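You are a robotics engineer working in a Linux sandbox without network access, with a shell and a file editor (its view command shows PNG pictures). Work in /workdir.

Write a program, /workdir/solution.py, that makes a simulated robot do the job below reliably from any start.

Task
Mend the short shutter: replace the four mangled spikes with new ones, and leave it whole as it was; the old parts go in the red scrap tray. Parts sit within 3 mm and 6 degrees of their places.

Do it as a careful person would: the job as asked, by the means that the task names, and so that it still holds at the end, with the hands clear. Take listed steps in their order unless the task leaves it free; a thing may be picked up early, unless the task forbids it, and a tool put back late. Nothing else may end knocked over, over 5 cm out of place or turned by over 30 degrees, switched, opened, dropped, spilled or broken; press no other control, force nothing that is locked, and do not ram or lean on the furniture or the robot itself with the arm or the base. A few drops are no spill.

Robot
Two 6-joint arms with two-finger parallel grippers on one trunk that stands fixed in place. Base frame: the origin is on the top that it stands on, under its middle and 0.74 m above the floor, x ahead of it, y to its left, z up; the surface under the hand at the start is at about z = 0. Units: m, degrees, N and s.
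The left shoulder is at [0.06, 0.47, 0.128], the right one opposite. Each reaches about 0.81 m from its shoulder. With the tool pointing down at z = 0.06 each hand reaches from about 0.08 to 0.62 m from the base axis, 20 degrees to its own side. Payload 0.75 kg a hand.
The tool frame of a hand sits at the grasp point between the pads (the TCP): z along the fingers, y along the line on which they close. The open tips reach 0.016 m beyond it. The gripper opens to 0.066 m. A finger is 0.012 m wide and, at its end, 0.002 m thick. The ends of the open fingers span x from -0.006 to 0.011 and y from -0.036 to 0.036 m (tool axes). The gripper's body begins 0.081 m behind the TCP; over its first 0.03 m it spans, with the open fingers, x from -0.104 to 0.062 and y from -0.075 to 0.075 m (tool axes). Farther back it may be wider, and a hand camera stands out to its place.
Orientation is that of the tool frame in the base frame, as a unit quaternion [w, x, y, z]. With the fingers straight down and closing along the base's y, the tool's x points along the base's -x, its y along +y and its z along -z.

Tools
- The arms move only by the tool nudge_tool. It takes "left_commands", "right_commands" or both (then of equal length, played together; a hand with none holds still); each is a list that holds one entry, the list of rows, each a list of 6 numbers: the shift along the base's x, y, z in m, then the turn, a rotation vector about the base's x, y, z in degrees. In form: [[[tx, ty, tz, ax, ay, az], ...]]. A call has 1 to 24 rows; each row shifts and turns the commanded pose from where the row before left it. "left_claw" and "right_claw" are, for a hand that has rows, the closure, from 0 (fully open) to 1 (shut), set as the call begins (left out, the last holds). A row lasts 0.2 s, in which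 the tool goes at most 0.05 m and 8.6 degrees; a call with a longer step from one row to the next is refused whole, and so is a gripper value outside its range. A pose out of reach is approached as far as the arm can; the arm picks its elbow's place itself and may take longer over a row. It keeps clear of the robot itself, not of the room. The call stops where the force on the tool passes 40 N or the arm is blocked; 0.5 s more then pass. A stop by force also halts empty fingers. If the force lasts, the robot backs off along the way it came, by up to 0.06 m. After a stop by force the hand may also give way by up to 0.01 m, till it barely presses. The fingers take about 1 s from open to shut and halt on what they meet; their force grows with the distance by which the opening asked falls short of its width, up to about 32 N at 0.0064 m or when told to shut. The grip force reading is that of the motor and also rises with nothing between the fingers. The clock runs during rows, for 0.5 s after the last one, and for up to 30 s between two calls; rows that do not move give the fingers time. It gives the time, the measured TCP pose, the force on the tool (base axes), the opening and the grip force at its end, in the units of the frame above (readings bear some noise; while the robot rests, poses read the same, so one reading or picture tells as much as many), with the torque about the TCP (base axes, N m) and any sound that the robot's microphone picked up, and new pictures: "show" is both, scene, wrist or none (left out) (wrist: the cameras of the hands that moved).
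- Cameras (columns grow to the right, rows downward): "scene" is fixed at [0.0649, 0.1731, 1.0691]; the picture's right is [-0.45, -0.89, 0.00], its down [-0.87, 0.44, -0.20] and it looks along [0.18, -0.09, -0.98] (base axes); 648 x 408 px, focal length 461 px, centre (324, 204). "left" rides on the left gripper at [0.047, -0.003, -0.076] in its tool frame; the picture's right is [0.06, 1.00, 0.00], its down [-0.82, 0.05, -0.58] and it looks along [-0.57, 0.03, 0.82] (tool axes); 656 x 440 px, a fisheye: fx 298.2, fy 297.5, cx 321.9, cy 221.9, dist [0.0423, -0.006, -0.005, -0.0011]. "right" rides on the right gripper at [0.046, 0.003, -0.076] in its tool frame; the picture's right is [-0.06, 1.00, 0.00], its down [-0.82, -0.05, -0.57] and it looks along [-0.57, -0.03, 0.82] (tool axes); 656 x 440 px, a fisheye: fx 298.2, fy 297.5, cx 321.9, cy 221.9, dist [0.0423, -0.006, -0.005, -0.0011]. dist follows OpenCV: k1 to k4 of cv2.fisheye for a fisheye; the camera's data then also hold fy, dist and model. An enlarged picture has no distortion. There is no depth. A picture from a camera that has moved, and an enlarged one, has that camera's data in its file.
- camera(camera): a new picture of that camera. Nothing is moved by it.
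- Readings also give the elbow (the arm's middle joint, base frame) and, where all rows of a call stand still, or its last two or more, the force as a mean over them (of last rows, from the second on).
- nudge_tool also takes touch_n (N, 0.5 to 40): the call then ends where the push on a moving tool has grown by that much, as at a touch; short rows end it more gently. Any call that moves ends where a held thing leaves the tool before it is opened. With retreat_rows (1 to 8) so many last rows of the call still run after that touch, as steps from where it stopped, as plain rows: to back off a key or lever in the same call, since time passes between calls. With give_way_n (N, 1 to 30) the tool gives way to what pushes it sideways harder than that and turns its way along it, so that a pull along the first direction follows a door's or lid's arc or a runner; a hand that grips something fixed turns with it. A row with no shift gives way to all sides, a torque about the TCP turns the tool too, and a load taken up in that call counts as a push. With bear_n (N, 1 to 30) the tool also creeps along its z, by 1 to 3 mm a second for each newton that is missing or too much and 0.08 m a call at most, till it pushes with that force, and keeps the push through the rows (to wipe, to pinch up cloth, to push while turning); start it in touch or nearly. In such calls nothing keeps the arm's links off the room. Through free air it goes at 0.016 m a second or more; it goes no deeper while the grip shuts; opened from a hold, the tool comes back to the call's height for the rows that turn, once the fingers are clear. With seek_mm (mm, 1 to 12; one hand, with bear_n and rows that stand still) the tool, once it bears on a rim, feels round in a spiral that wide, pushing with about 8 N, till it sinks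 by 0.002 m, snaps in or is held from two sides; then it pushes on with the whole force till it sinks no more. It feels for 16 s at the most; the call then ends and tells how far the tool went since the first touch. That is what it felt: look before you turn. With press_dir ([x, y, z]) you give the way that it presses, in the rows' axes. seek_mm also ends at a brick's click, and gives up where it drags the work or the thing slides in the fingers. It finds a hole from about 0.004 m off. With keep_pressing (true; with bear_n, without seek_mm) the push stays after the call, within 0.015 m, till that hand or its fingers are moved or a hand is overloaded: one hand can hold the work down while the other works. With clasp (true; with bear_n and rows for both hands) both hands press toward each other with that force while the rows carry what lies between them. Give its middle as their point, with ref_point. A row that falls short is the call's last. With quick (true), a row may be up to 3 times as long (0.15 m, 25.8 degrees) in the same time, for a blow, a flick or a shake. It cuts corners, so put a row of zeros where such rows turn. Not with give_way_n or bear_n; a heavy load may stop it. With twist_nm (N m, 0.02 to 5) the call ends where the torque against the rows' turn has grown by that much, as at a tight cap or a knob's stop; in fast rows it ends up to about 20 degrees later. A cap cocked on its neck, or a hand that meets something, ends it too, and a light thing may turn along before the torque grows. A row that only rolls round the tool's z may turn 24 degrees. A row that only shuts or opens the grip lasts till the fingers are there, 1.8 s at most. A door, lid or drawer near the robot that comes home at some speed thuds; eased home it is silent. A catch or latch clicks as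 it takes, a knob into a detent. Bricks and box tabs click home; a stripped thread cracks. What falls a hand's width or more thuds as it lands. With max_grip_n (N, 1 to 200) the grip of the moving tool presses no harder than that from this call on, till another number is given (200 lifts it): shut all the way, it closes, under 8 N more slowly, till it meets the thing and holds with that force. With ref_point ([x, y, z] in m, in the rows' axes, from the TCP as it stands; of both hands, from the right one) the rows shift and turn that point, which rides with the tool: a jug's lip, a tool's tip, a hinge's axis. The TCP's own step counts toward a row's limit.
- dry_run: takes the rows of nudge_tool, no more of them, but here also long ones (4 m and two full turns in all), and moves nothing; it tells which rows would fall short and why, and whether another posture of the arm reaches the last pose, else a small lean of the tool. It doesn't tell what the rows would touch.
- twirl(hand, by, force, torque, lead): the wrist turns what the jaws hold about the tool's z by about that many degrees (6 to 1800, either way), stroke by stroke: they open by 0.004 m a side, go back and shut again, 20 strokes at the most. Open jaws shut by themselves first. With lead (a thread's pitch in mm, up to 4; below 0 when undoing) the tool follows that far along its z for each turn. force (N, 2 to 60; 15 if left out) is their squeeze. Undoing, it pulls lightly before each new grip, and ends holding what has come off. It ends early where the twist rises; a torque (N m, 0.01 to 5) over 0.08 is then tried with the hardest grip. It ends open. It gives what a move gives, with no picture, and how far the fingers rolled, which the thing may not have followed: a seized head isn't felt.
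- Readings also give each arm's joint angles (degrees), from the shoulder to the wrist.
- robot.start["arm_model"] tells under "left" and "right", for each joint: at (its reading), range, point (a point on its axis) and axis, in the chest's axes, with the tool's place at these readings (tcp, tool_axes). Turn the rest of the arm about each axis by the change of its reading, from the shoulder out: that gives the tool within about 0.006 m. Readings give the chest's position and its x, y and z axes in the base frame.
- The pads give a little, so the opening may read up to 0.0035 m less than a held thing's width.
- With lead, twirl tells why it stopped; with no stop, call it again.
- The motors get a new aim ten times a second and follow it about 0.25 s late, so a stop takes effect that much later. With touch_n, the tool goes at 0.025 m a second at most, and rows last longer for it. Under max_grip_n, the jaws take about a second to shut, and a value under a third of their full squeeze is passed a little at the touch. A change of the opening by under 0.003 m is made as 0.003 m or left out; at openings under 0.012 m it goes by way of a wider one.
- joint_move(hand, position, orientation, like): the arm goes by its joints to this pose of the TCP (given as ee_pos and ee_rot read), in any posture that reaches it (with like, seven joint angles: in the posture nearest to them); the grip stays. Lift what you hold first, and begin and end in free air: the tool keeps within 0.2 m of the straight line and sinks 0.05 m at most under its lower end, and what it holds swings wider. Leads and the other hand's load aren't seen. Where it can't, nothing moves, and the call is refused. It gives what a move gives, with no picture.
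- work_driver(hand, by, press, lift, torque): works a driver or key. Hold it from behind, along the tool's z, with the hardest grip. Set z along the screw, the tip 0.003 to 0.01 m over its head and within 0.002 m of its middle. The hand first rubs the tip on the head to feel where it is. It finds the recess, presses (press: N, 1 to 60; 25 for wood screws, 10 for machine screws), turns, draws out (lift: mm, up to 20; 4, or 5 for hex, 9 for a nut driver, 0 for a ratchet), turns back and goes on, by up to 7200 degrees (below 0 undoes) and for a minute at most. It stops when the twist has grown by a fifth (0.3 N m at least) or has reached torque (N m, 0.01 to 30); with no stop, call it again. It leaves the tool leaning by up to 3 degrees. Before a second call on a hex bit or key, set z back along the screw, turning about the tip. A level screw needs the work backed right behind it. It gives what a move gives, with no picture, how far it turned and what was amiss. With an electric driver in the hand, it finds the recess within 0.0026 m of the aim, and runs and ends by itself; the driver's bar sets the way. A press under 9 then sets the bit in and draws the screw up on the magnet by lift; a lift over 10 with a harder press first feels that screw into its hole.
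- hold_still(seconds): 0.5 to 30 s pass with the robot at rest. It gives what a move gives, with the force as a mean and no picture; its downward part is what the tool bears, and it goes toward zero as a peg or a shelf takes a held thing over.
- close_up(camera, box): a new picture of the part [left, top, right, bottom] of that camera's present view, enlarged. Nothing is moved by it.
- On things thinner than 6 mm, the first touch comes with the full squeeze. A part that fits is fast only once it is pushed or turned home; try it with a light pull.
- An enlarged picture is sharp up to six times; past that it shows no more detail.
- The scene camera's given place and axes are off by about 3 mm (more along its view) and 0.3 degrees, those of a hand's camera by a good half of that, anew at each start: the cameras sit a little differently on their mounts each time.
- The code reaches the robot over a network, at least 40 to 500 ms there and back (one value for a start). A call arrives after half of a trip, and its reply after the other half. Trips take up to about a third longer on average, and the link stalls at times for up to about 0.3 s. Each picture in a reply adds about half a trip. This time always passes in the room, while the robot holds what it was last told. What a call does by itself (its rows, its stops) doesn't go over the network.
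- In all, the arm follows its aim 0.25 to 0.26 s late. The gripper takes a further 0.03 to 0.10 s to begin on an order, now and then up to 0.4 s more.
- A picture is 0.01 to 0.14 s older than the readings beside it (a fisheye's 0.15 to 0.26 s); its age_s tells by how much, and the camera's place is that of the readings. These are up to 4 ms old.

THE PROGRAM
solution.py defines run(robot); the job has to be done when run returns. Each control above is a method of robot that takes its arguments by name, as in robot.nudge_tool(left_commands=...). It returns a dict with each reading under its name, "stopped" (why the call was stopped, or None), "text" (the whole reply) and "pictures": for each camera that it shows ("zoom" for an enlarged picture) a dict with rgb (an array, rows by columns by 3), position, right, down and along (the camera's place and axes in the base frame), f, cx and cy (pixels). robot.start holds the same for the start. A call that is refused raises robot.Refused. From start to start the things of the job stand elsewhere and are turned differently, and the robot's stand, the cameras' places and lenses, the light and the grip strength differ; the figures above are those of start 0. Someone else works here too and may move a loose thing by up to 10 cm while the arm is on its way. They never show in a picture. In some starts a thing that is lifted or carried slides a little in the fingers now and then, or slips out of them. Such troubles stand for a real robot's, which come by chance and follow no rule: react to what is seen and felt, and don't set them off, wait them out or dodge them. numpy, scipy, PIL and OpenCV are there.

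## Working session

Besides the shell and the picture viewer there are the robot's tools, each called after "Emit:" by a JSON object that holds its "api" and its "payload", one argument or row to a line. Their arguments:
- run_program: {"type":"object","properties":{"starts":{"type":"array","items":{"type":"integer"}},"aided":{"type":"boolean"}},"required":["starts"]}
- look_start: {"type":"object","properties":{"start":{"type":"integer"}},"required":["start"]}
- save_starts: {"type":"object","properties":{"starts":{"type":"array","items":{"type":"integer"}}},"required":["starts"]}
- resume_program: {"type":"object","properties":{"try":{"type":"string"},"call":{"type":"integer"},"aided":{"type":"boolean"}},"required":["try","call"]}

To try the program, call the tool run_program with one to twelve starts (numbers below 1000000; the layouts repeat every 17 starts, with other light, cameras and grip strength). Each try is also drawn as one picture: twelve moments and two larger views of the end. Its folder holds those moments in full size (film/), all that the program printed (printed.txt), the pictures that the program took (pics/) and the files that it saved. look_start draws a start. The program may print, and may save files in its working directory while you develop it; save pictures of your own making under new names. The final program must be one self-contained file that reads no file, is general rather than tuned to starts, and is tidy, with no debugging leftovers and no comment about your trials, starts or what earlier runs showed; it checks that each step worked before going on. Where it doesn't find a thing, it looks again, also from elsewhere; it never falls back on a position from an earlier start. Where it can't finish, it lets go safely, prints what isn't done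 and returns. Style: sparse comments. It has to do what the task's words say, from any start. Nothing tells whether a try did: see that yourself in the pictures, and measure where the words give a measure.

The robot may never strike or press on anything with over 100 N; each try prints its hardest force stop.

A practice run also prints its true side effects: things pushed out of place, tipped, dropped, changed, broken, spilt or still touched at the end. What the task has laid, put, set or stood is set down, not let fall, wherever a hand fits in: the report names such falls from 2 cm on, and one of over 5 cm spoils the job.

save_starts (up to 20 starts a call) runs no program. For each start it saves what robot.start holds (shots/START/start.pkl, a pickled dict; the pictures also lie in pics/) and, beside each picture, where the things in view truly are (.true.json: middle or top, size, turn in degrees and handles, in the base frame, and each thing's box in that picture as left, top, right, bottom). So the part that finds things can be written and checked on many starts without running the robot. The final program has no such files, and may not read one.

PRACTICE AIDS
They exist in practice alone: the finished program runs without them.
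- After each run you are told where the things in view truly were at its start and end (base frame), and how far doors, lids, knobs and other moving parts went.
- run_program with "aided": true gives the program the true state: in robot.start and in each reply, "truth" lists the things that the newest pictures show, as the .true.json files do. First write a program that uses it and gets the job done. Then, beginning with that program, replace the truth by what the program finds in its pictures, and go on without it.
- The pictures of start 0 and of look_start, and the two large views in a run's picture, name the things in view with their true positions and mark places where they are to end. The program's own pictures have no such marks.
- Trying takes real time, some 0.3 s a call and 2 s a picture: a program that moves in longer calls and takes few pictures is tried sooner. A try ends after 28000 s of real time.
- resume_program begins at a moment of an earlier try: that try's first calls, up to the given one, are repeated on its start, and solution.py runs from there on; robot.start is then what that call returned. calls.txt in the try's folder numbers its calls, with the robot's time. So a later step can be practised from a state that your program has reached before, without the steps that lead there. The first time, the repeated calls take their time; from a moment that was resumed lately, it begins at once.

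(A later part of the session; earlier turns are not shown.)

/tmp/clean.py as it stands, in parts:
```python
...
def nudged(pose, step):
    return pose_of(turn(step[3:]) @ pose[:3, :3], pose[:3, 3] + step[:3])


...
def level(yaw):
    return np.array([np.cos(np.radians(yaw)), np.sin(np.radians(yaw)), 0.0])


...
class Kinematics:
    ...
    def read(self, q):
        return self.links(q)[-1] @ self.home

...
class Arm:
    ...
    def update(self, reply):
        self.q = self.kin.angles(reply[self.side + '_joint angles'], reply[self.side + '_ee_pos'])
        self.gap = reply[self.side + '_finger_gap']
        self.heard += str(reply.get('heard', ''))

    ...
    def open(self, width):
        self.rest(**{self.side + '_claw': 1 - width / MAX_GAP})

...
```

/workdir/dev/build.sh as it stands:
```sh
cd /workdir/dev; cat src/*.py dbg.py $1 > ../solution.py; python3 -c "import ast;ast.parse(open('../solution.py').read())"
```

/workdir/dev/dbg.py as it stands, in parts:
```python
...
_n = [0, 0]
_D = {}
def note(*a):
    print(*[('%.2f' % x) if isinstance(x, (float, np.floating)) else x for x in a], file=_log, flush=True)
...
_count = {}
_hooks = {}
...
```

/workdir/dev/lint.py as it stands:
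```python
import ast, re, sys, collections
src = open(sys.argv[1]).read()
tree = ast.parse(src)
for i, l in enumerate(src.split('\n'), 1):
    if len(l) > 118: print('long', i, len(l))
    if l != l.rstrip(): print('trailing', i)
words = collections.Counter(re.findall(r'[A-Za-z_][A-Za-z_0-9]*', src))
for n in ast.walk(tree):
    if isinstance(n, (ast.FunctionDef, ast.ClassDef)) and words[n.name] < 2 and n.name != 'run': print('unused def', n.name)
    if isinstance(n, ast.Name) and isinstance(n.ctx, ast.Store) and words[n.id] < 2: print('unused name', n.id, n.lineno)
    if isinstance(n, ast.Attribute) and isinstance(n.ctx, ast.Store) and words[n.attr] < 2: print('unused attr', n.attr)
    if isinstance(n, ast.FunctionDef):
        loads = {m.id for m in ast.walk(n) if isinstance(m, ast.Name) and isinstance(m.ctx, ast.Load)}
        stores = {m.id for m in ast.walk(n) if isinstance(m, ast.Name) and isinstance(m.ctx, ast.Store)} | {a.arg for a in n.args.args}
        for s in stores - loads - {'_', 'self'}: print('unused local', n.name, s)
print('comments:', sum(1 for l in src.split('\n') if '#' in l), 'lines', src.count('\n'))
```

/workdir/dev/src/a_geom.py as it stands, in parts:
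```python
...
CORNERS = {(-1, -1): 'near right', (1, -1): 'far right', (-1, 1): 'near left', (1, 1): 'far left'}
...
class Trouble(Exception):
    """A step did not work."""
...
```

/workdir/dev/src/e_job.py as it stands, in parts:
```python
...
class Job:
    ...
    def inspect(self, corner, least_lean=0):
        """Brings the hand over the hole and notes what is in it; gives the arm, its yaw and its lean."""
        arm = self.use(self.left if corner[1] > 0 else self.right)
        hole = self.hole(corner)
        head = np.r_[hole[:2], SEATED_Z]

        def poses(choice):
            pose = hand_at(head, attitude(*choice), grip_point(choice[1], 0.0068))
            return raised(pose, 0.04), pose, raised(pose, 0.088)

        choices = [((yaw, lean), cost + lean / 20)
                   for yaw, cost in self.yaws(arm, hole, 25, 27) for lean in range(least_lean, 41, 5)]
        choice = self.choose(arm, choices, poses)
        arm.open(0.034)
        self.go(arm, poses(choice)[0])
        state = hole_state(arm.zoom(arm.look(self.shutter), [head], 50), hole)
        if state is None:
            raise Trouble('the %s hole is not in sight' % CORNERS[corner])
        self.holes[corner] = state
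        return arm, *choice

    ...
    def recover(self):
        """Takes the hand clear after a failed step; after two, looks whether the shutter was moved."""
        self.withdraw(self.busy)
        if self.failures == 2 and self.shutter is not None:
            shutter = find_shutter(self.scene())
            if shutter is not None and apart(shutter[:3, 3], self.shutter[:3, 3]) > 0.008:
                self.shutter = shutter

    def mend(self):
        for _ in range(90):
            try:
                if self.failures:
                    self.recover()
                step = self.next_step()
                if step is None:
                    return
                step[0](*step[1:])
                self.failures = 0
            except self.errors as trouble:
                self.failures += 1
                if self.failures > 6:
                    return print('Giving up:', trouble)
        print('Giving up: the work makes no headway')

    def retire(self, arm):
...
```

```bash
cd /workdir; python3 - <<'E'
def sub(path, a, b):
    s = open(path).read(); assert s.count(a) == 1, (path, a, s.count(a)); open(path, 'w').write(s.replace(a, b))
J = 'dev/src/e_job.py'
sub(J, "after two, looks whether the shutter was moved.", "if it fails again, looks whether the shutter was moved.")
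sub(J, "if self.failures == 2 and self.shutter is not None:", "if self.failures in (2, 4) and self.shutter is not None:")
sub(J, """                    return print('Giving up:', trouble)
""", """                    print('Giving up:', trouble)
                    return
""")
E
cat > dev/inject3.py <<'E'


def _shut(self, *a):
    d = np.random.default_rng(_n[0]).uniform(0, 360); r = np.random.default_rng(_n[0] + 1).uniform(0.02, 0.07)
    note('INJECT shutter', d, r); self.shutter = nudged(self.shutter, np.r_[r * level(d), 0, 0, 0])
_hooks.update({('pull', 2): _shut, ('insert', 3): _shut})
_fl = free_lane
def free_lane(view, tray, yaw):
    return _fl(view, tray, yaw)
_ot = off_tray
_hv = Job.hover
def hv(self, arm, end, yaws):
    if _count.get('scrap') == 1 and not _D.get('once'):
        _D['once'] = 1; note('INJECT tray moved after the look')
        d = np.array([-0.08 if self.tray[0, 3] > 0.33 else 0.08, 0, 0]); _D['d'] = d; _D['first'] = 1
        return _hv(self, arm, lambda yaw: end(yaw) + d, yaws)
    return _hv(self, arm, end, yaws)
Job.hover = hv
def off_tray(view, end, yaw):
    if _D.get('first') == 2:
        _D['first'] = 0; return _ot(view, end - _D['d'], yaw)
    if _D.get('first') == 1: _D['first'] = 2
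    return _ot(view, end, yaw)
E
sh dev/build.sh inject3.py; cat dev/src/*.py > /tmp/clean.py; python3 dev/lint.py /tmp/clean.py
```

```text
comments: 14 lines 1577
```

Emit:
{"api": "run_program", "payload": {
  "starts": [3,4],
  "aided": true
}}

```text
start 3: the program ran to its end; ended at 698 s after 372 calls; force stops 1, the hardest at 43 N; side effects: none; picture: runs/029_start3/film.png
truly, at the start (base frame, m): short shutter middle [0.348, 0.1, 0.067], turned -90.0 degrees; blue spike middle [0.257, 0.407, 0.045], turned -103.0 degrees; blue spike middle [0.306, 0.396, 0.045], turned -103.0 degrees; blue spike middle [0.356, 0.384, 0.045], turned -103.0 degrees; blue spike middle [0.409, 0.371, 0.045], turned -103.0 degrees; mangled spike middle [0.258, 0.24, 0.046], turned -90.0 degrees; mangled spike middle [0.438, 0.24, 0.046], turned -90.0 degrees; mangled spike middle [0.258, -0.04, 0.046], turned -90.0 degrees; mangled spike middle [0.438, -0.04, 0.046], turned -90.0 degrees; spike tray top [0.269, -0.203, 0.004], turned -84.0 degrees; tank cover middle [0.433, -0.425, 0.02], turned -90.0 degrees; thumb nut middle [0.288, -0.452, 0.008], turned -90.0 degrees; thumb nut middle [0.288, -0.51, 0.008], turned -90.0 degrees; thumb nut middle [0.288, -0.394, 0.008], turned -90.0 degrees; paint tank middle [0.328, -0.645, 0.071], turned -90.0 degrees; thumb nut middle [0.288, -0.336, 0.008], turned -90.0 degrees
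truly, at the end (base frame, m): short shutter middle [0.348, 0.1, 0.067], turned -90.0 degrees; blue spike middle [0.438, 0.24, 0.046], turned -76.0 degrees; blue spike middle [0.258, 0.24, 0.046], turned -157.0 degrees; blue spike middle [0.438, -0.04, 0.046], turned 178.0 degrees; blue spike middle [0.258, -0.04, 0.046], turned 175.0 degrees; mangled spike middle [0.269, -0.181, 0.011], turned 107.0 degrees; mangled spike middle [0.272, -0.22, 0.011], turned 95.0 degrees; mangled spike middle [0.271, -0.2, 0.011], turned -90.0 degrees; mangled spike middle [0.264, -0.232, 0.011], turned -101.0 degrees; spike tray top [0.271, -0.202, 0.004], turned -84.0 degrees; paint tank middle [0.328, -0.645, 0.071], turned -90.0 degrees; thumb nut middle [0.288, -0.51, 0.008], turned -90.0 degrees; thumb nut middle [0.288, -0.452, 0.008], turned -90.0 degrees; drilled block middle [0.333, 0.394, 0.02], turned -105.0 degrees; flat brown box inner wall middle [0.303, 0.546, 0.002], turned to -0.0 degrees (shut 90.0, open 0.0); thumb nut middle [0.288, -0.394, 0.008], turned -90.0 degrees
truly, parts that move: flat brown box inner wall turns from 90 (shut) to 0 (open) degrees: -0 at the start, -0 to -0 on the way, -0 at the end; flat brown box wall top turns from 90 (shut) to 0 (open) degrees: -0 at the start, -0 to -0 on the way, -0 at the end; flat brown box front wall turns from 90 (shut) to 0 (open) degrees: -0 at the start, -0 to -0 on the way, -0 at the end; flat brown box left front ear turns from 90 (shut) to 0 (open) degrees: -0 at the start, -0 to -0 on the way, -0 at the end; flat brown box right front ear turns from 90 (shut) to 0 (open) degrees: -0 at the start, -0 to -0 on the way, -0 at the end

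start 4: the program ran to its end; ended at 637 s after 393 calls; force stops 0; side effects: none; picture: runs/029_start4/film.png
truly, at the start (base frame, m): short shutter middle [0.348, 0.0, 0.067], turned -90.0 degrees; blue spike middle [0.187, 0.33, 0.045], turned -88.0 degrees; blue spike middle [0.236, 0.331, 0.045], turned -88.0 degrees; blue spike middle [0.288, 0.333, 0.045], turned -88.0 degrees; blue spike middle [0.343, 0.334, 0.045], turned -88.0 degrees; mangled spike middle [0.258, 0.14, 0.046], turned -90.0 degrees; mangled spike middle [0.438, 0.14, 0.046], turned -90.0 degrees; mangled spike middle [0.258, -0.14, 0.046], turned -90.0 degrees; mangled spike middle [0.438, -0.14, 0.046], turned -90.0 degrees; spike tray top [0.296, -0.314, 0.004], turned -94.0 degrees; drilled block middle [0.264, 0.332, 0.02], turned -88.0 degrees; flat brown box inner wall middle [0.303, 0.446, 0.002], turned to -0.0 degrees (shut 90.0, open 0.0); flat brown box wall top middle [0.303, 0.475, 0.002], turned to -0.0 degrees (shut 90.0, open 0.0); leaflet middle [0.602, -0.045, 0.133], turned -90.0 degrees; flat brown box front wall middle [0.303, 0.505, 0.002], turned to -0.0 degrees (shut 90.0, open 0.0); flat brown box right front ear middle [0.416, 0.506, 0.002], turned to -0.0 degrees (shut 90.0, open 0.0)
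truly, at the end (base frame, m): short shutter middle [0.348, 0.0, 0.067], turned -90.0 degrees; blue spike middle [0.438, 0.14, 0.046], turned -165.0 degrees; blue spike middle [0.258, 0.14, 0.046], turned -90.0 degrees; blue spike middle [0.258, -0.14, 0.046], turned -179.0 degrees; blue spike middle [0.438, -0.14, 0.046], turned -140.0 degrees; mangled spike middle [0.297, -0.27, 0.011], turned 85.0 degrees; mangled spike middle [0.295, -0.292, 0.011], turned 88.0 degrees; mangled spike middle [0.295, -0.337, 0.011], turned 104.0 degrees; mangled spike middle [0.297, -0.31, 0.011], turned -96.0 degrees; spike tray top [0.297, -0.314, 0.004], turned -94.0 degrees; thumb nut middle [0.288, -0.494, 0.008], turned -90.0 degrees; thumb nut middle [0.288, -0.552, 0.008], turned -90.0 degrees; thumb nut middle [0.288, -0.436, 0.008], turned -90.0 degrees; flat brown box front wall middle [0.303, 0.505, 0.002], turned to -0.0 degrees (shut 90.0, open 0.0); flat brown box wall top middle [0.303, 0.475, 0.002], turned to -0.0 degrees (shut 90.0, open 0.0); thumb nut middle [0.288, -0.61, 0.008], turned -90.0 degrees
truly, parts that move: flat brown box inner wall turns from 90 (shut) to 0 (open) degrees: -0 at the start, -0 to -0 on the way, -0 at the end; flat brown box wall top turns from 90 (shut) to 0 (open) degrees: -0 at the start, -0 to -0 on the way, -0 at the end; flat brown box front wall turns from 90 (shut) to 0 (open) degrees: -0 at the start, -0 to -0 on the way, -0 at the end; flat brown box right front ear turns from 90 (shut) to 0 (open) degrees: -0 at the start, -0 to -0 on the way, -0 at the end; flat brown box left front ear turns from 90 (shut) to 0 (open) degrees: -0 at the start, -0 to -0 on the way, -0 at the end
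```

```bash
cd /workdir; for s in 3 4; do echo "### $s"; grep -n -E "INJECT|TROUBLE|STOP|offtray" runs/029_start$s/log.txt | cut -c1-220; done; n=$(grep -n STOP runs/029_start3/log.txt | head -1 | cut -d: -f1); sed -n "$((n-40)),$((n+8))p" runs/029_start3/log.txt | cut -c1-200
```

```text
### 3
58:INJECT tray moved after the look
64:offtray 0.44 45.00
65:offtray 0.00 85.00
66:TROUBLE scrap Trouble the red tray is no longer under the hand
79:offtray 0.00 45.00
80:offtray 0.00 85.00
131:INJECT shutter 91.23 0.06
149:TROUBLE press Trouble the near right hole is not in sight
171:    96 r t 195.60 n 5 p [268.4  34.8  95.2] yaw -268 ln 8.0 F [-4.0, -9.5, -3.8] g 0.0   STOP stopped in row 3 (right hand): the force on the tool passed its limit at 43 N (the readings are from after the 
172:TROUBLE press Trouble the near right spike does not snap in
228:offtray 0.00 25.00
229:offtray 0.01 85.00
362:offtray 0.00 43.00
363:offtray 0.00 71.00
394:INJECT shutter 208.64 0.02
431:TROUBLE insert Trouble the spike or its hole is not in sight
470:TROUBLE insert Trouble the spike or its hole is not in sight
557:offtray 0.03 38.00
558:offtray 0.13 75.00
### 4
58:INJECT tray moved after the look
64:offtray 0.49 45.00
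65:offtray 0.00 85.00
66:TROUBLE scrap Trouble the red tray is no longer under the hand
80:offtray 0.00 41.00
81:offtray 0.00 85.00
132:INJECT shutter 301.62 0.04
143:TROUBLE pull Trouble the far right hole is not in sight
155:TROUBLE pull Trouble the far right hole is not in sight
188:offtray 0.00 45.00
189:offtray 0.00 85.00
257:INJECT shutter 356.22 0.05
294:TROUBLE insert Trouble the spike or its hole is not in sight
334:TROUBLE insert Trouble the spike or its hole is not in sight
404:TROUBLE pull Trouble the fingers came down beside the head
473:offtray 0.02 44.00
474:offtray 0.04 73.00
587:offtray 0.05 41.00
588:offtray 0.09 74.00
INJECT shutter 91.23 0.06
== park 6 left
    72 l t 157.30 n 22 p [300.9 497.  295. ] yaw 0 ln 6.6 F [-8.0, -2.0, -9.4] g 27.5    
    73 r t 158.60 n 1 p [ 301.2 -500.9  282.9] yaw -0 ln 4.8 F [-1.7, 0.4, -0.7] g 34.2    
    74 r t 163.70 n 21 p [440.5  22.6 123.7] yaw 52 ln 29.4 F [2.1, 2.3, 5.5] g 34.2    
    75 r t 164.70 n 1 p [440.2  22.6 122.2] yaw 52 ln 29.3 F [-0.2, 0.3, 2.7] g 34.2    
    truth [('b', [0.258, -0.04, 0.047], 0, 175.0), ('m', [0.268, -0.2, 0.011], 85, -87.0)]
  look v019_r True 129 0.91 [-1.93 -0.08 -0.23  0.07 -0.06  0.05]
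  zoom v020_z
state new 0.31
== press 1 (-1, -1)
    77 r t 166.50 n 1 p [438.2  22.6 121.8] yaw 52 ln 29.3 F [-1.4, -1.5, 3.8] g 34.2    
    78 r t 169.10 n 9 p [269.9  28.6 139.2] yaw 68 ln 5.2 F [1.5, 3.2, 5.5] g 34.2    
    79 r t 170.10 n 1 p [269.9  28.3 138. ] yaw 68 ln 5.1 F [2.1, 3.9, 6.3] g 34.2    
    truth [('b', [0.258, -0.04, 0.047], 0, 175.0), ('m', [0.268, -0.2, 0.011], 85, -87.0)]
  look v021_r True 144 0.99 [-1.31 -0.13 -0.11 -0.02  0.07  0.03]
  zoom v022_z
state None 0.21
TROUBLE press Trouble the near right hole is not in sight
== withdraw 2 right
    81 r t 172.10 n 1 p [269.   28.5 137.2] yaw 68 ln 5.1 F [-0.1, 0.6, 4.5] g 31.0    
    82 r t 173.30 n 2 p [269.6  29.9 155.4] yaw 68 ln 5.5 F [-2.7, -6.3, -7.1] g 31.0    
== press 2 (-1, -1)
    83 r t 174.30 n 1 p [269.3  29.8 156.3] yaw 68 ln 5.5 F [-1.1, -4.4, -5.4] g 34.2    
    84 r t 176.60 n 7 p [263.2  25.7 131.4] yaw -268 ln 4.9 F [3.4, 9.1, 5.1] g 34.2    
    85 r t 177.60 n 1 p [263.1  25.5 131. ] yaw -268 ln 4.8 F [3.9, 7.6, 5.7] g 34.2    
    truth [('b', [0.258, -0.04, 0.047], 0, 175.0), ('m', [0.268, -0.2, 0.011], 85, -87.0)]
  look v023_r True 246 1.00 [-0.51  0.07 -0.17 -0.04 -0.01  0.06]
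  zoom v024_z
state new 0.54
    87 r t 179.70 n 1 p [263.   25.6 130. ] yaw -268 ln 4.8 F [1.5, 4.7, 2.8] g 0.0    
    88 r t 180.90 n 2 p [267.7  33.5 133.2] yaw -268 ln 5.6 F [-8.7, -20.3, -5.4] g 0.0    
    89 r t 182.30 n 3 p [265.3  28.7 112.7] yaw -268 ln 4.4 F [3.8, 7.0, 5.4] g 0.0    
    90 r t 183.30 n 1 p [265.8  31.9 116.4] yaw -268 ln 5.1 F [-6.9, -16.4, -3.2] g 0.0    
approached [ 0.55  0.72 12.44] [-0.13  0.15 -0.05]
    91 r t 185.50 n 7 p [266.7  35.4 101.5] yaw -268 ln 6.3 F [1.6, 3.4, 5.0] g 0.0 b8   
    92 r t 187.70 n 7 p [266.9  35.4  94.7] yaw -268 ln 7.0 F [3.2, 6.4, 21.6] g 0.0 b16   
    93 r t 189.90 n 7 p [266.7  35.4  94.7] yaw -268 ln 7.4 F [1.4, 0.3, 29.8] g 0.0 b24   
    94 r t 192.10 n 7 p [266.7  35.4  94.8] yaw -268 ln 7.8 F [1.1, -2.7, 35.9] g 0.0 b30   
    95 r t 194.30 n 7 p [266.7  35.4  94.8] yaw -268 ln 7.8 F [-0.9, -5.0, 34.3] g 0.0 b30   
    96 r t 195.60 n 5 p [268.4  34.8  95.2] yaw -268 ln 8.0 F [-4.0, -9.5, -3.8] g 0.0   STOP stopped in row 3 (right hand): the force on the tool passed its limit at 43 N (the readings are from after
TROUBLE press Trouble the near right spike does not snap in
== withdraw 3 right
    97 r t 197.40 n 1 p [269.3  34.3  95.6] yaw -268 ln 7.8 F [-3.5, -9.7, -2.7] g 29.9    
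    98 r t 199.50 n 6 p [268.9  35.5 147.1] yaw -268 ln 8.3 F [-0.3, -1.1, -6.8] g 29.9    
== park 7 right
    99 r t 204.60 n 21 p [ 299.3 -495.8  296.3] yaw 0 ln 6.1 F [-7.3, 1.5, -9.1] g 29.9    
  scene v025_s
== press 3 (-1, -1)
```

```bash
cd /workdir; cat runs/027_*/log.txt runs/028_*/log.txt runs/018_*/log.txt | grep "^state new" | awk '{print $3}' | sort | tr '\n' ' '; echo; cat runs/027_*/log.txt runs/028_*/log.txt | grep "^state old" | awk '{print $3}' | sort | tr '\n' ' '; echo; cat dev/lib.py; sed -n 380,412p runs/029_start4/log.txt | cut -c1-170
```

```text
0.51 0.58 0.79 0.79 0.82 0.82 0.85 0.85 0.87 0.87 0.87 0.87 0.87 0.87 0.87 0.87 0.87 0.87 0.89 0.89 0.89 0.89 0.89 0.89 0.89 0.89 0.89 0.89 0.89 0.90 0.90 0.90 0.90 0.90 0.90 0.90 0.90 0.90 0.90 0.90 0.90 0.90 0.90 0.90 0.90 0.92 0.92 0.92 0.92 0.92 0.92 0.92 0.92 0.92 0.92 0.92 0.92 0.92 0.92 0.92 0.92 0.92 0.92 0.92 0.92 0.95 0.95 0.95 0.95 0.95 0.95 0.95 0.95 0.95 0.95 0.95 0.95 0.95 0.97 0.97 0.97 0.97 0.97 0.97 0.97 0.97 0.97 0.97 1.00 1.00 1.00 1.00 1.00 1.00 1.00 1.00 
0.79 0.87 0.87 0.89 0.90 0.92 0.92 0.95 0.95 0.95 0.97 0.97 0.97 0.97 0.97 1.00 1.00 1.00 1.00 1.00 1.00 1.00 1.00 1.00 1.00 1.00 1.00 1.00 1.00 1.00 1.00 1.00 1.00 1.00 1.00 1.00 1.00 1.00 1.00 1.00 1.00 1.00 1.00 1.00 1.00 1.00 1.00 1.00 1.00 1.00 1.00 1.00 1.00 1.00 1.00 1.00 1.00 1.00 1.00 1.00 1.00 1.00 1.00 1.00 1.00 1.00 1.00 1.00 
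import pickle,glob,sys,os
exec(''.join(open(f).read() for f in sorted(glob.glob('/workdir/dev/src/*.py'))))
np.set_printoptions(precision=2,suppress=True,linewidth=170)
def load(path):
    d=pickle.load(open(path,'rb')); v=View.__new__(View); v.__dict__.update(d); v.image=d['image'].astype(np.float32) if d['image'].ndim==3 else cv2.GaussianBlur(cv2.imdecode(d['image'],1)[:,:,::-1].astype(np.float32),(0,0),0.7); return v
def draw(v,pts,img=None,col=(0,255,0),r=1):
    img=np.ascontiguousarray(v.image[:,:,::-1].astype(np.uint8)) if img is None else img
    for p in v.pixels(np.array(pts)).reshape(-1,2):
        if np.all(np.abs(p)<5000): cv2.circle(img,tuple(int(round(c*16)) for c in p),r*12,col,-1,cv2.LINE_AA,4)
    return img
def note(*a): print(*a)
  zoom v065_z
state new 0.92
    214 r t 345.90 n 1 p [ 433.9 -129.1  128.2] yaw 42 ln 0.4 F [2.7, 2.6, 5.5] g 0.0    
    215 r t 346.70 n 1 p [ 435.7 -132.1  124.6] yaw 42 ln 0.6 F [1.2, 1.6, 4.7] g 0.0    
    216 r t 347.70 n 2 p [ 435.3 -132.8  116.6] yaw 42 ln 0.7 F [4.4, 2.2, 4.7] g 0.0    
approached [ 0.22 -1.17 13.45] [ 0.4  -0.55 -0.16]
    217 r t 349.60 n 7 p [ 434.9 -133.1  104.3] yaw 42 ln 0.3 F [6.0, 5.2, 17.0] g 0.0 b8 HEARD snap  
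    218 r t 351.20 n 5 p [ 435.3 -129.6  136.1] yaw 42 ln 0.6 F [-7.9, -8.1, -5.3] g 0.0    
== pull 6 (-1, 1)
== park 11 right
    219 r t 355.00 n 16 p [ 303.  -499.4  283.1] yaw -0 ln 5.0 F [1.4, -0.1, -6.1] g 0.0    
    220 l t 356.00 n 1 p [305.2 501.5 303.8] yaw 0 ln 6.7 F [-3.5, 0.0, -3.5] g 33.6    
    221 l t 359.90 n 16 p [247.6 139.4 127.7] yaw -60 ln 0.3 F [1.1, -0.4, 4.8] g 33.6    
    222 l t 360.60 n 1 p [247.3 139.6 126.7] yaw -60 ln 0.4 F [0.9, -1.0, 6.0] g 33.6    
    truth [('m', [0.295, -0.337, 0.011], 85, 104.0), ('m', [0.297, -0.308, 0.011], 85, -98.0)]
  look v066_l True 316 0.99 [ 0.11 -1.33  0.15 -0.02  0.14  0.08]
  zoom v067_z
state old 1.00
    224 l t 361.80 n 2 p [251.5 139.1 115.7] yaw -60 ln 2.1 F [-7.1, 10.9, -2.0] g 33.6    
    225 l t 363.00 n 3 p [252.9 141.2 105.7] yaw -59 ln 1.7 F [1.0, -0.7, 4.9] g 33.6    
    226 l t 364.20 n 2 p [252.9 142.   94.3] yaw -60 ln 0.6 F [0.5, 0.2, 1.9] g 33.6    
    227 l t 364.90 n 1 p [253.3 140.   97.1] yaw -60 ln 0.4 F [-4.8, 8.6, -1.6] g 33.6    
approached [ 0.72 -0.53  3.62] [-0.26 -0.28  0.04]
    228 l t 366.30 n 4 p [253.9 138.3  97. ] yaw -60 ln 0.2 F [-0.3, 0.1, 4.0] g 33.6 b2   
TROUBLE pull Trouble the fingers came down beside the head
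== withdraw 6 left
    229 l t 367.60 n 1 p [253.8 138.2  96.8] yaw -60 ln 0.2 F [-1.5, 2.1, 3.0] g 29.4    
    230 l t 369.40 n 6 p [253.9 138.5 148.6] yaw -60 ln 0.4 F [0.3, -1.2, -7.0] g 29.4    
== pull 7 (-1, 1)
    231 l t 370.10 n 1 p [253.9 138.5 149.5] yaw -60 ln 0.4 F [0.2, -3.0, -5.4] g 33.6    
    232 l t 372.00 n 6 p [254.3 141.6 135.8] yaw -35 ln 0.8 F [-0.2, 0.3, 4.9] g 33.6    
    233 l t 372.80 n 1 p [254.3 142.  134.9] yaw -35 ln 0.7 F [-0.3, 2.6, 2.6] g 33.6    
    truth [('m', [0.295, -0.337, 0.011], 85, 104.0), ('m', [0.297, -0.308, 0.011], 85, -98.0)]
```

```bash
cd /workdir; python3 - <<'E'
def sub(path, a, b):
    s = open(path).read(); assert s.count(a) == 1, (path, a, s.count(a)); open(path, 'w').write(s.replace(a, b))
J = 'dev/src/e_job.py'
sub(J, """        if state is None:
            raise Trouble('the %s hole is not in sight' % CORNERS[corner])
""", """        if state is None or {state, self.holes[corner]} == {'old', 'new'}:
            raise Trouble('the %s hole is not in clear sight' % CORNERS[corner])
""")
E
sh dev/build.sh inject3.py
```

```text
(no output)
```

Emit:
{"api": "run_program", "payload": {
  "starts": [3],
  "aided": true
}}

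```text
start 3: the program ran to its end; ended at 676 s after 360 calls; force stops 0; side effects: none; picture: runs/030_start3/film.png
truly, at the start (base frame, m): short shutter middle [0.348, 0.1, 0.067], turned -90.0 degrees; blue spike middle [0.257, 0.407, 0.045], turned -103.0 degrees; blue spike middle [0.306, 0.396, 0.045], turned -103.0 degrees; blue spike middle [0.356, 0.384, 0.045], turned -103.0 degrees; blue spike middle [0.409, 0.371, 0.045], turned -103.0 degrees; mangled spike middle [0.258, 0.24, 0.046], turned -90.0 degrees; mangled spike middle [0.438, 0.24, 0.046], turned -90.0 degrees; mangled spike middle [0.258, -0.04, 0.046], turned -90.0 degrees; mangled spike middle [0.438, -0.04, 0.046], turned -90.0 degrees; spike tray top [0.269, -0.203, 0.004], turned -84.0 degrees; tank cover middle [0.433, -0.425, 0.02], turned -90.0 degrees; thumb nut middle [0.288, -0.452, 0.008], turned -90.0 degrees; thumb nut middle [0.288, -0.51, 0.008], turned -90.0 degrees; thumb nut middle [0.288, -0.394, 0.008], turned -90.0 degrees; paint tank middle [0.328, -0.645, 0.071], turned -90.0 degrees; thumb nut middle [0.288, -0.336, 0.008], turned -90.0 degrees
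truly, at the end (base frame, m): short shutter middle [0.347, 0.1, 0.067], turned -90.0 degrees; blue spike middle [0.438, 0.24, 0.046], turned -52.0 degrees; blue spike middle [0.258, 0.24, 0.046], turned 165.0 degrees; blue spike middle [0.438, -0.04, 0.046], turned -138.0 degrees; blue spike middle [0.258, -0.04, 0.046], turned 166.0 degrees; mangled spike middle [0.266, -0.169, 0.011], turned 98.0 degrees; mangled spike middle [0.288, -0.212, 0.011], turned -91.0 degrees; mangled spike middle [0.269, -0.197, 0.011], turned -81.0 degrees; mangled spike middle [0.265, -0.228, 0.011], turned -90.0 degrees; spike tray top [0.271, -0.201, 0.004], turned -84.0 degrees; paint tank middle [0.328, -0.645, 0.071], turned -90.0 degrees; thumb nut middle [0.288, -0.51, 0.008], turned -90.0 degrees; thumb nut middle [0.288, -0.452, 0.008], turned -90.0 degrees; thumb nut middle [0.288, -0.394, 0.008], turned -90.0 degrees; drilled block middle [0.332, 0.389, 0.02], turned -104.0 degrees; flat brown box inner wall middle [0.303, 0.546, 0.002], turned to -0.0 degrees (shut 90.0, open 0.0)
truly, parts that move: flat brown box inner wall turns from 90 (shut) to 0 (open) degrees: -0 at the start, -0 to -0 on the way, -0 at the end; flat brown box wall top turns from 90 (shut) to 0 (open) degrees: -0 at the start, -0 to -0 on the way, -0 at the end; flat brown box front wall turns from 90 (shut) to 0 (open) degrees: -0 at the start, -0 to -0 on the way, -0 at the end; flat brown box left front ear turns from 90 (shut) to 0 (open) degrees: -0 at the start, -0 to -0 on the way, -0 at the end; flat brown box right front ear turns from 90 (shut) to 0 (open) degrees: -0 at the start, -0 to -0 on the way, -0 at the end
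```

```bash
cd /workdir; cp -r dev/src dev/src_v6; cat dev/src/*.py > solution.py; python3 dev/lint.py solution.py; python3 -c "
import importlib.util as u; s=u.spec_from_file_location('s','solution.py'); m=u.module_from_spec(s); s.loader.exec_module(m); print(m.run)"; grep -n -E "note\(|pickle|truth|log\.txt|INJECT" solution.py; grep -n "#" solution.py; md5sum solution.py
python3 - <<'E'
import random, os, re
used = {int(m.group(1)) for d in os.listdir('runs') for m in [re.search(r'start(\d+)', d)] if m} | {int(d) for d in os.listdir('shots') if d.isdigit()}
random.seed(77); out = []
for rep in range(2):
    for k in range(17):
        while True:
            s = random.randrange(2000, 58000) * 17 + k
            if s not in used and s not in out: out.append(s); break
print(out[:17]); print(out[17:])
E
```

```text
comments: 14 lines 1577
<function run at 0x7f85ce8a3b00>
17:# The shutter and its deck, about the shutter's middle; heights are above the table.
26:# A spike, measured from the middle of its head.
32:LYING_DIP, LANE = 0.085, 0.104  # the slope of a lying spike, and the length it takes to lay one down
37:# The hand, in its tool frame.
660:    # Joint offsets and gains, the place of the shoulder and of the camera, and a local remainder.
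1030:    # Views for the calibration: the place on the shutter, then distance, turn and lean.
1037:        self.holes = dict.fromkeys(CORNERS, 'old')  # then 'empty', 'new' and 'home'
1038:        self.lying = []  # spikes that lie about: whether new, and where they were last
1045:    # Getting about
1092:    # Looking
1190:    # Taking out
1250:    # Spikes that lie about
1361:    # Putting in
1492:    # The whole job
e73afdc5e13ef3521f37f5eab9be330e  solution.py
[924290, 315555, 397088, 253830, 301924, 249157, 950425, 162187, 359677, 564579, 655564, 715099, 298957, 196074, 653324, 736625, 770575]
[591736, 36704, 982228, 345885, 65590, 964755, 587883, 226379, 916869, 940177, 247054, 599210, 965068, 466901, 237742, 403323, 392172]
```

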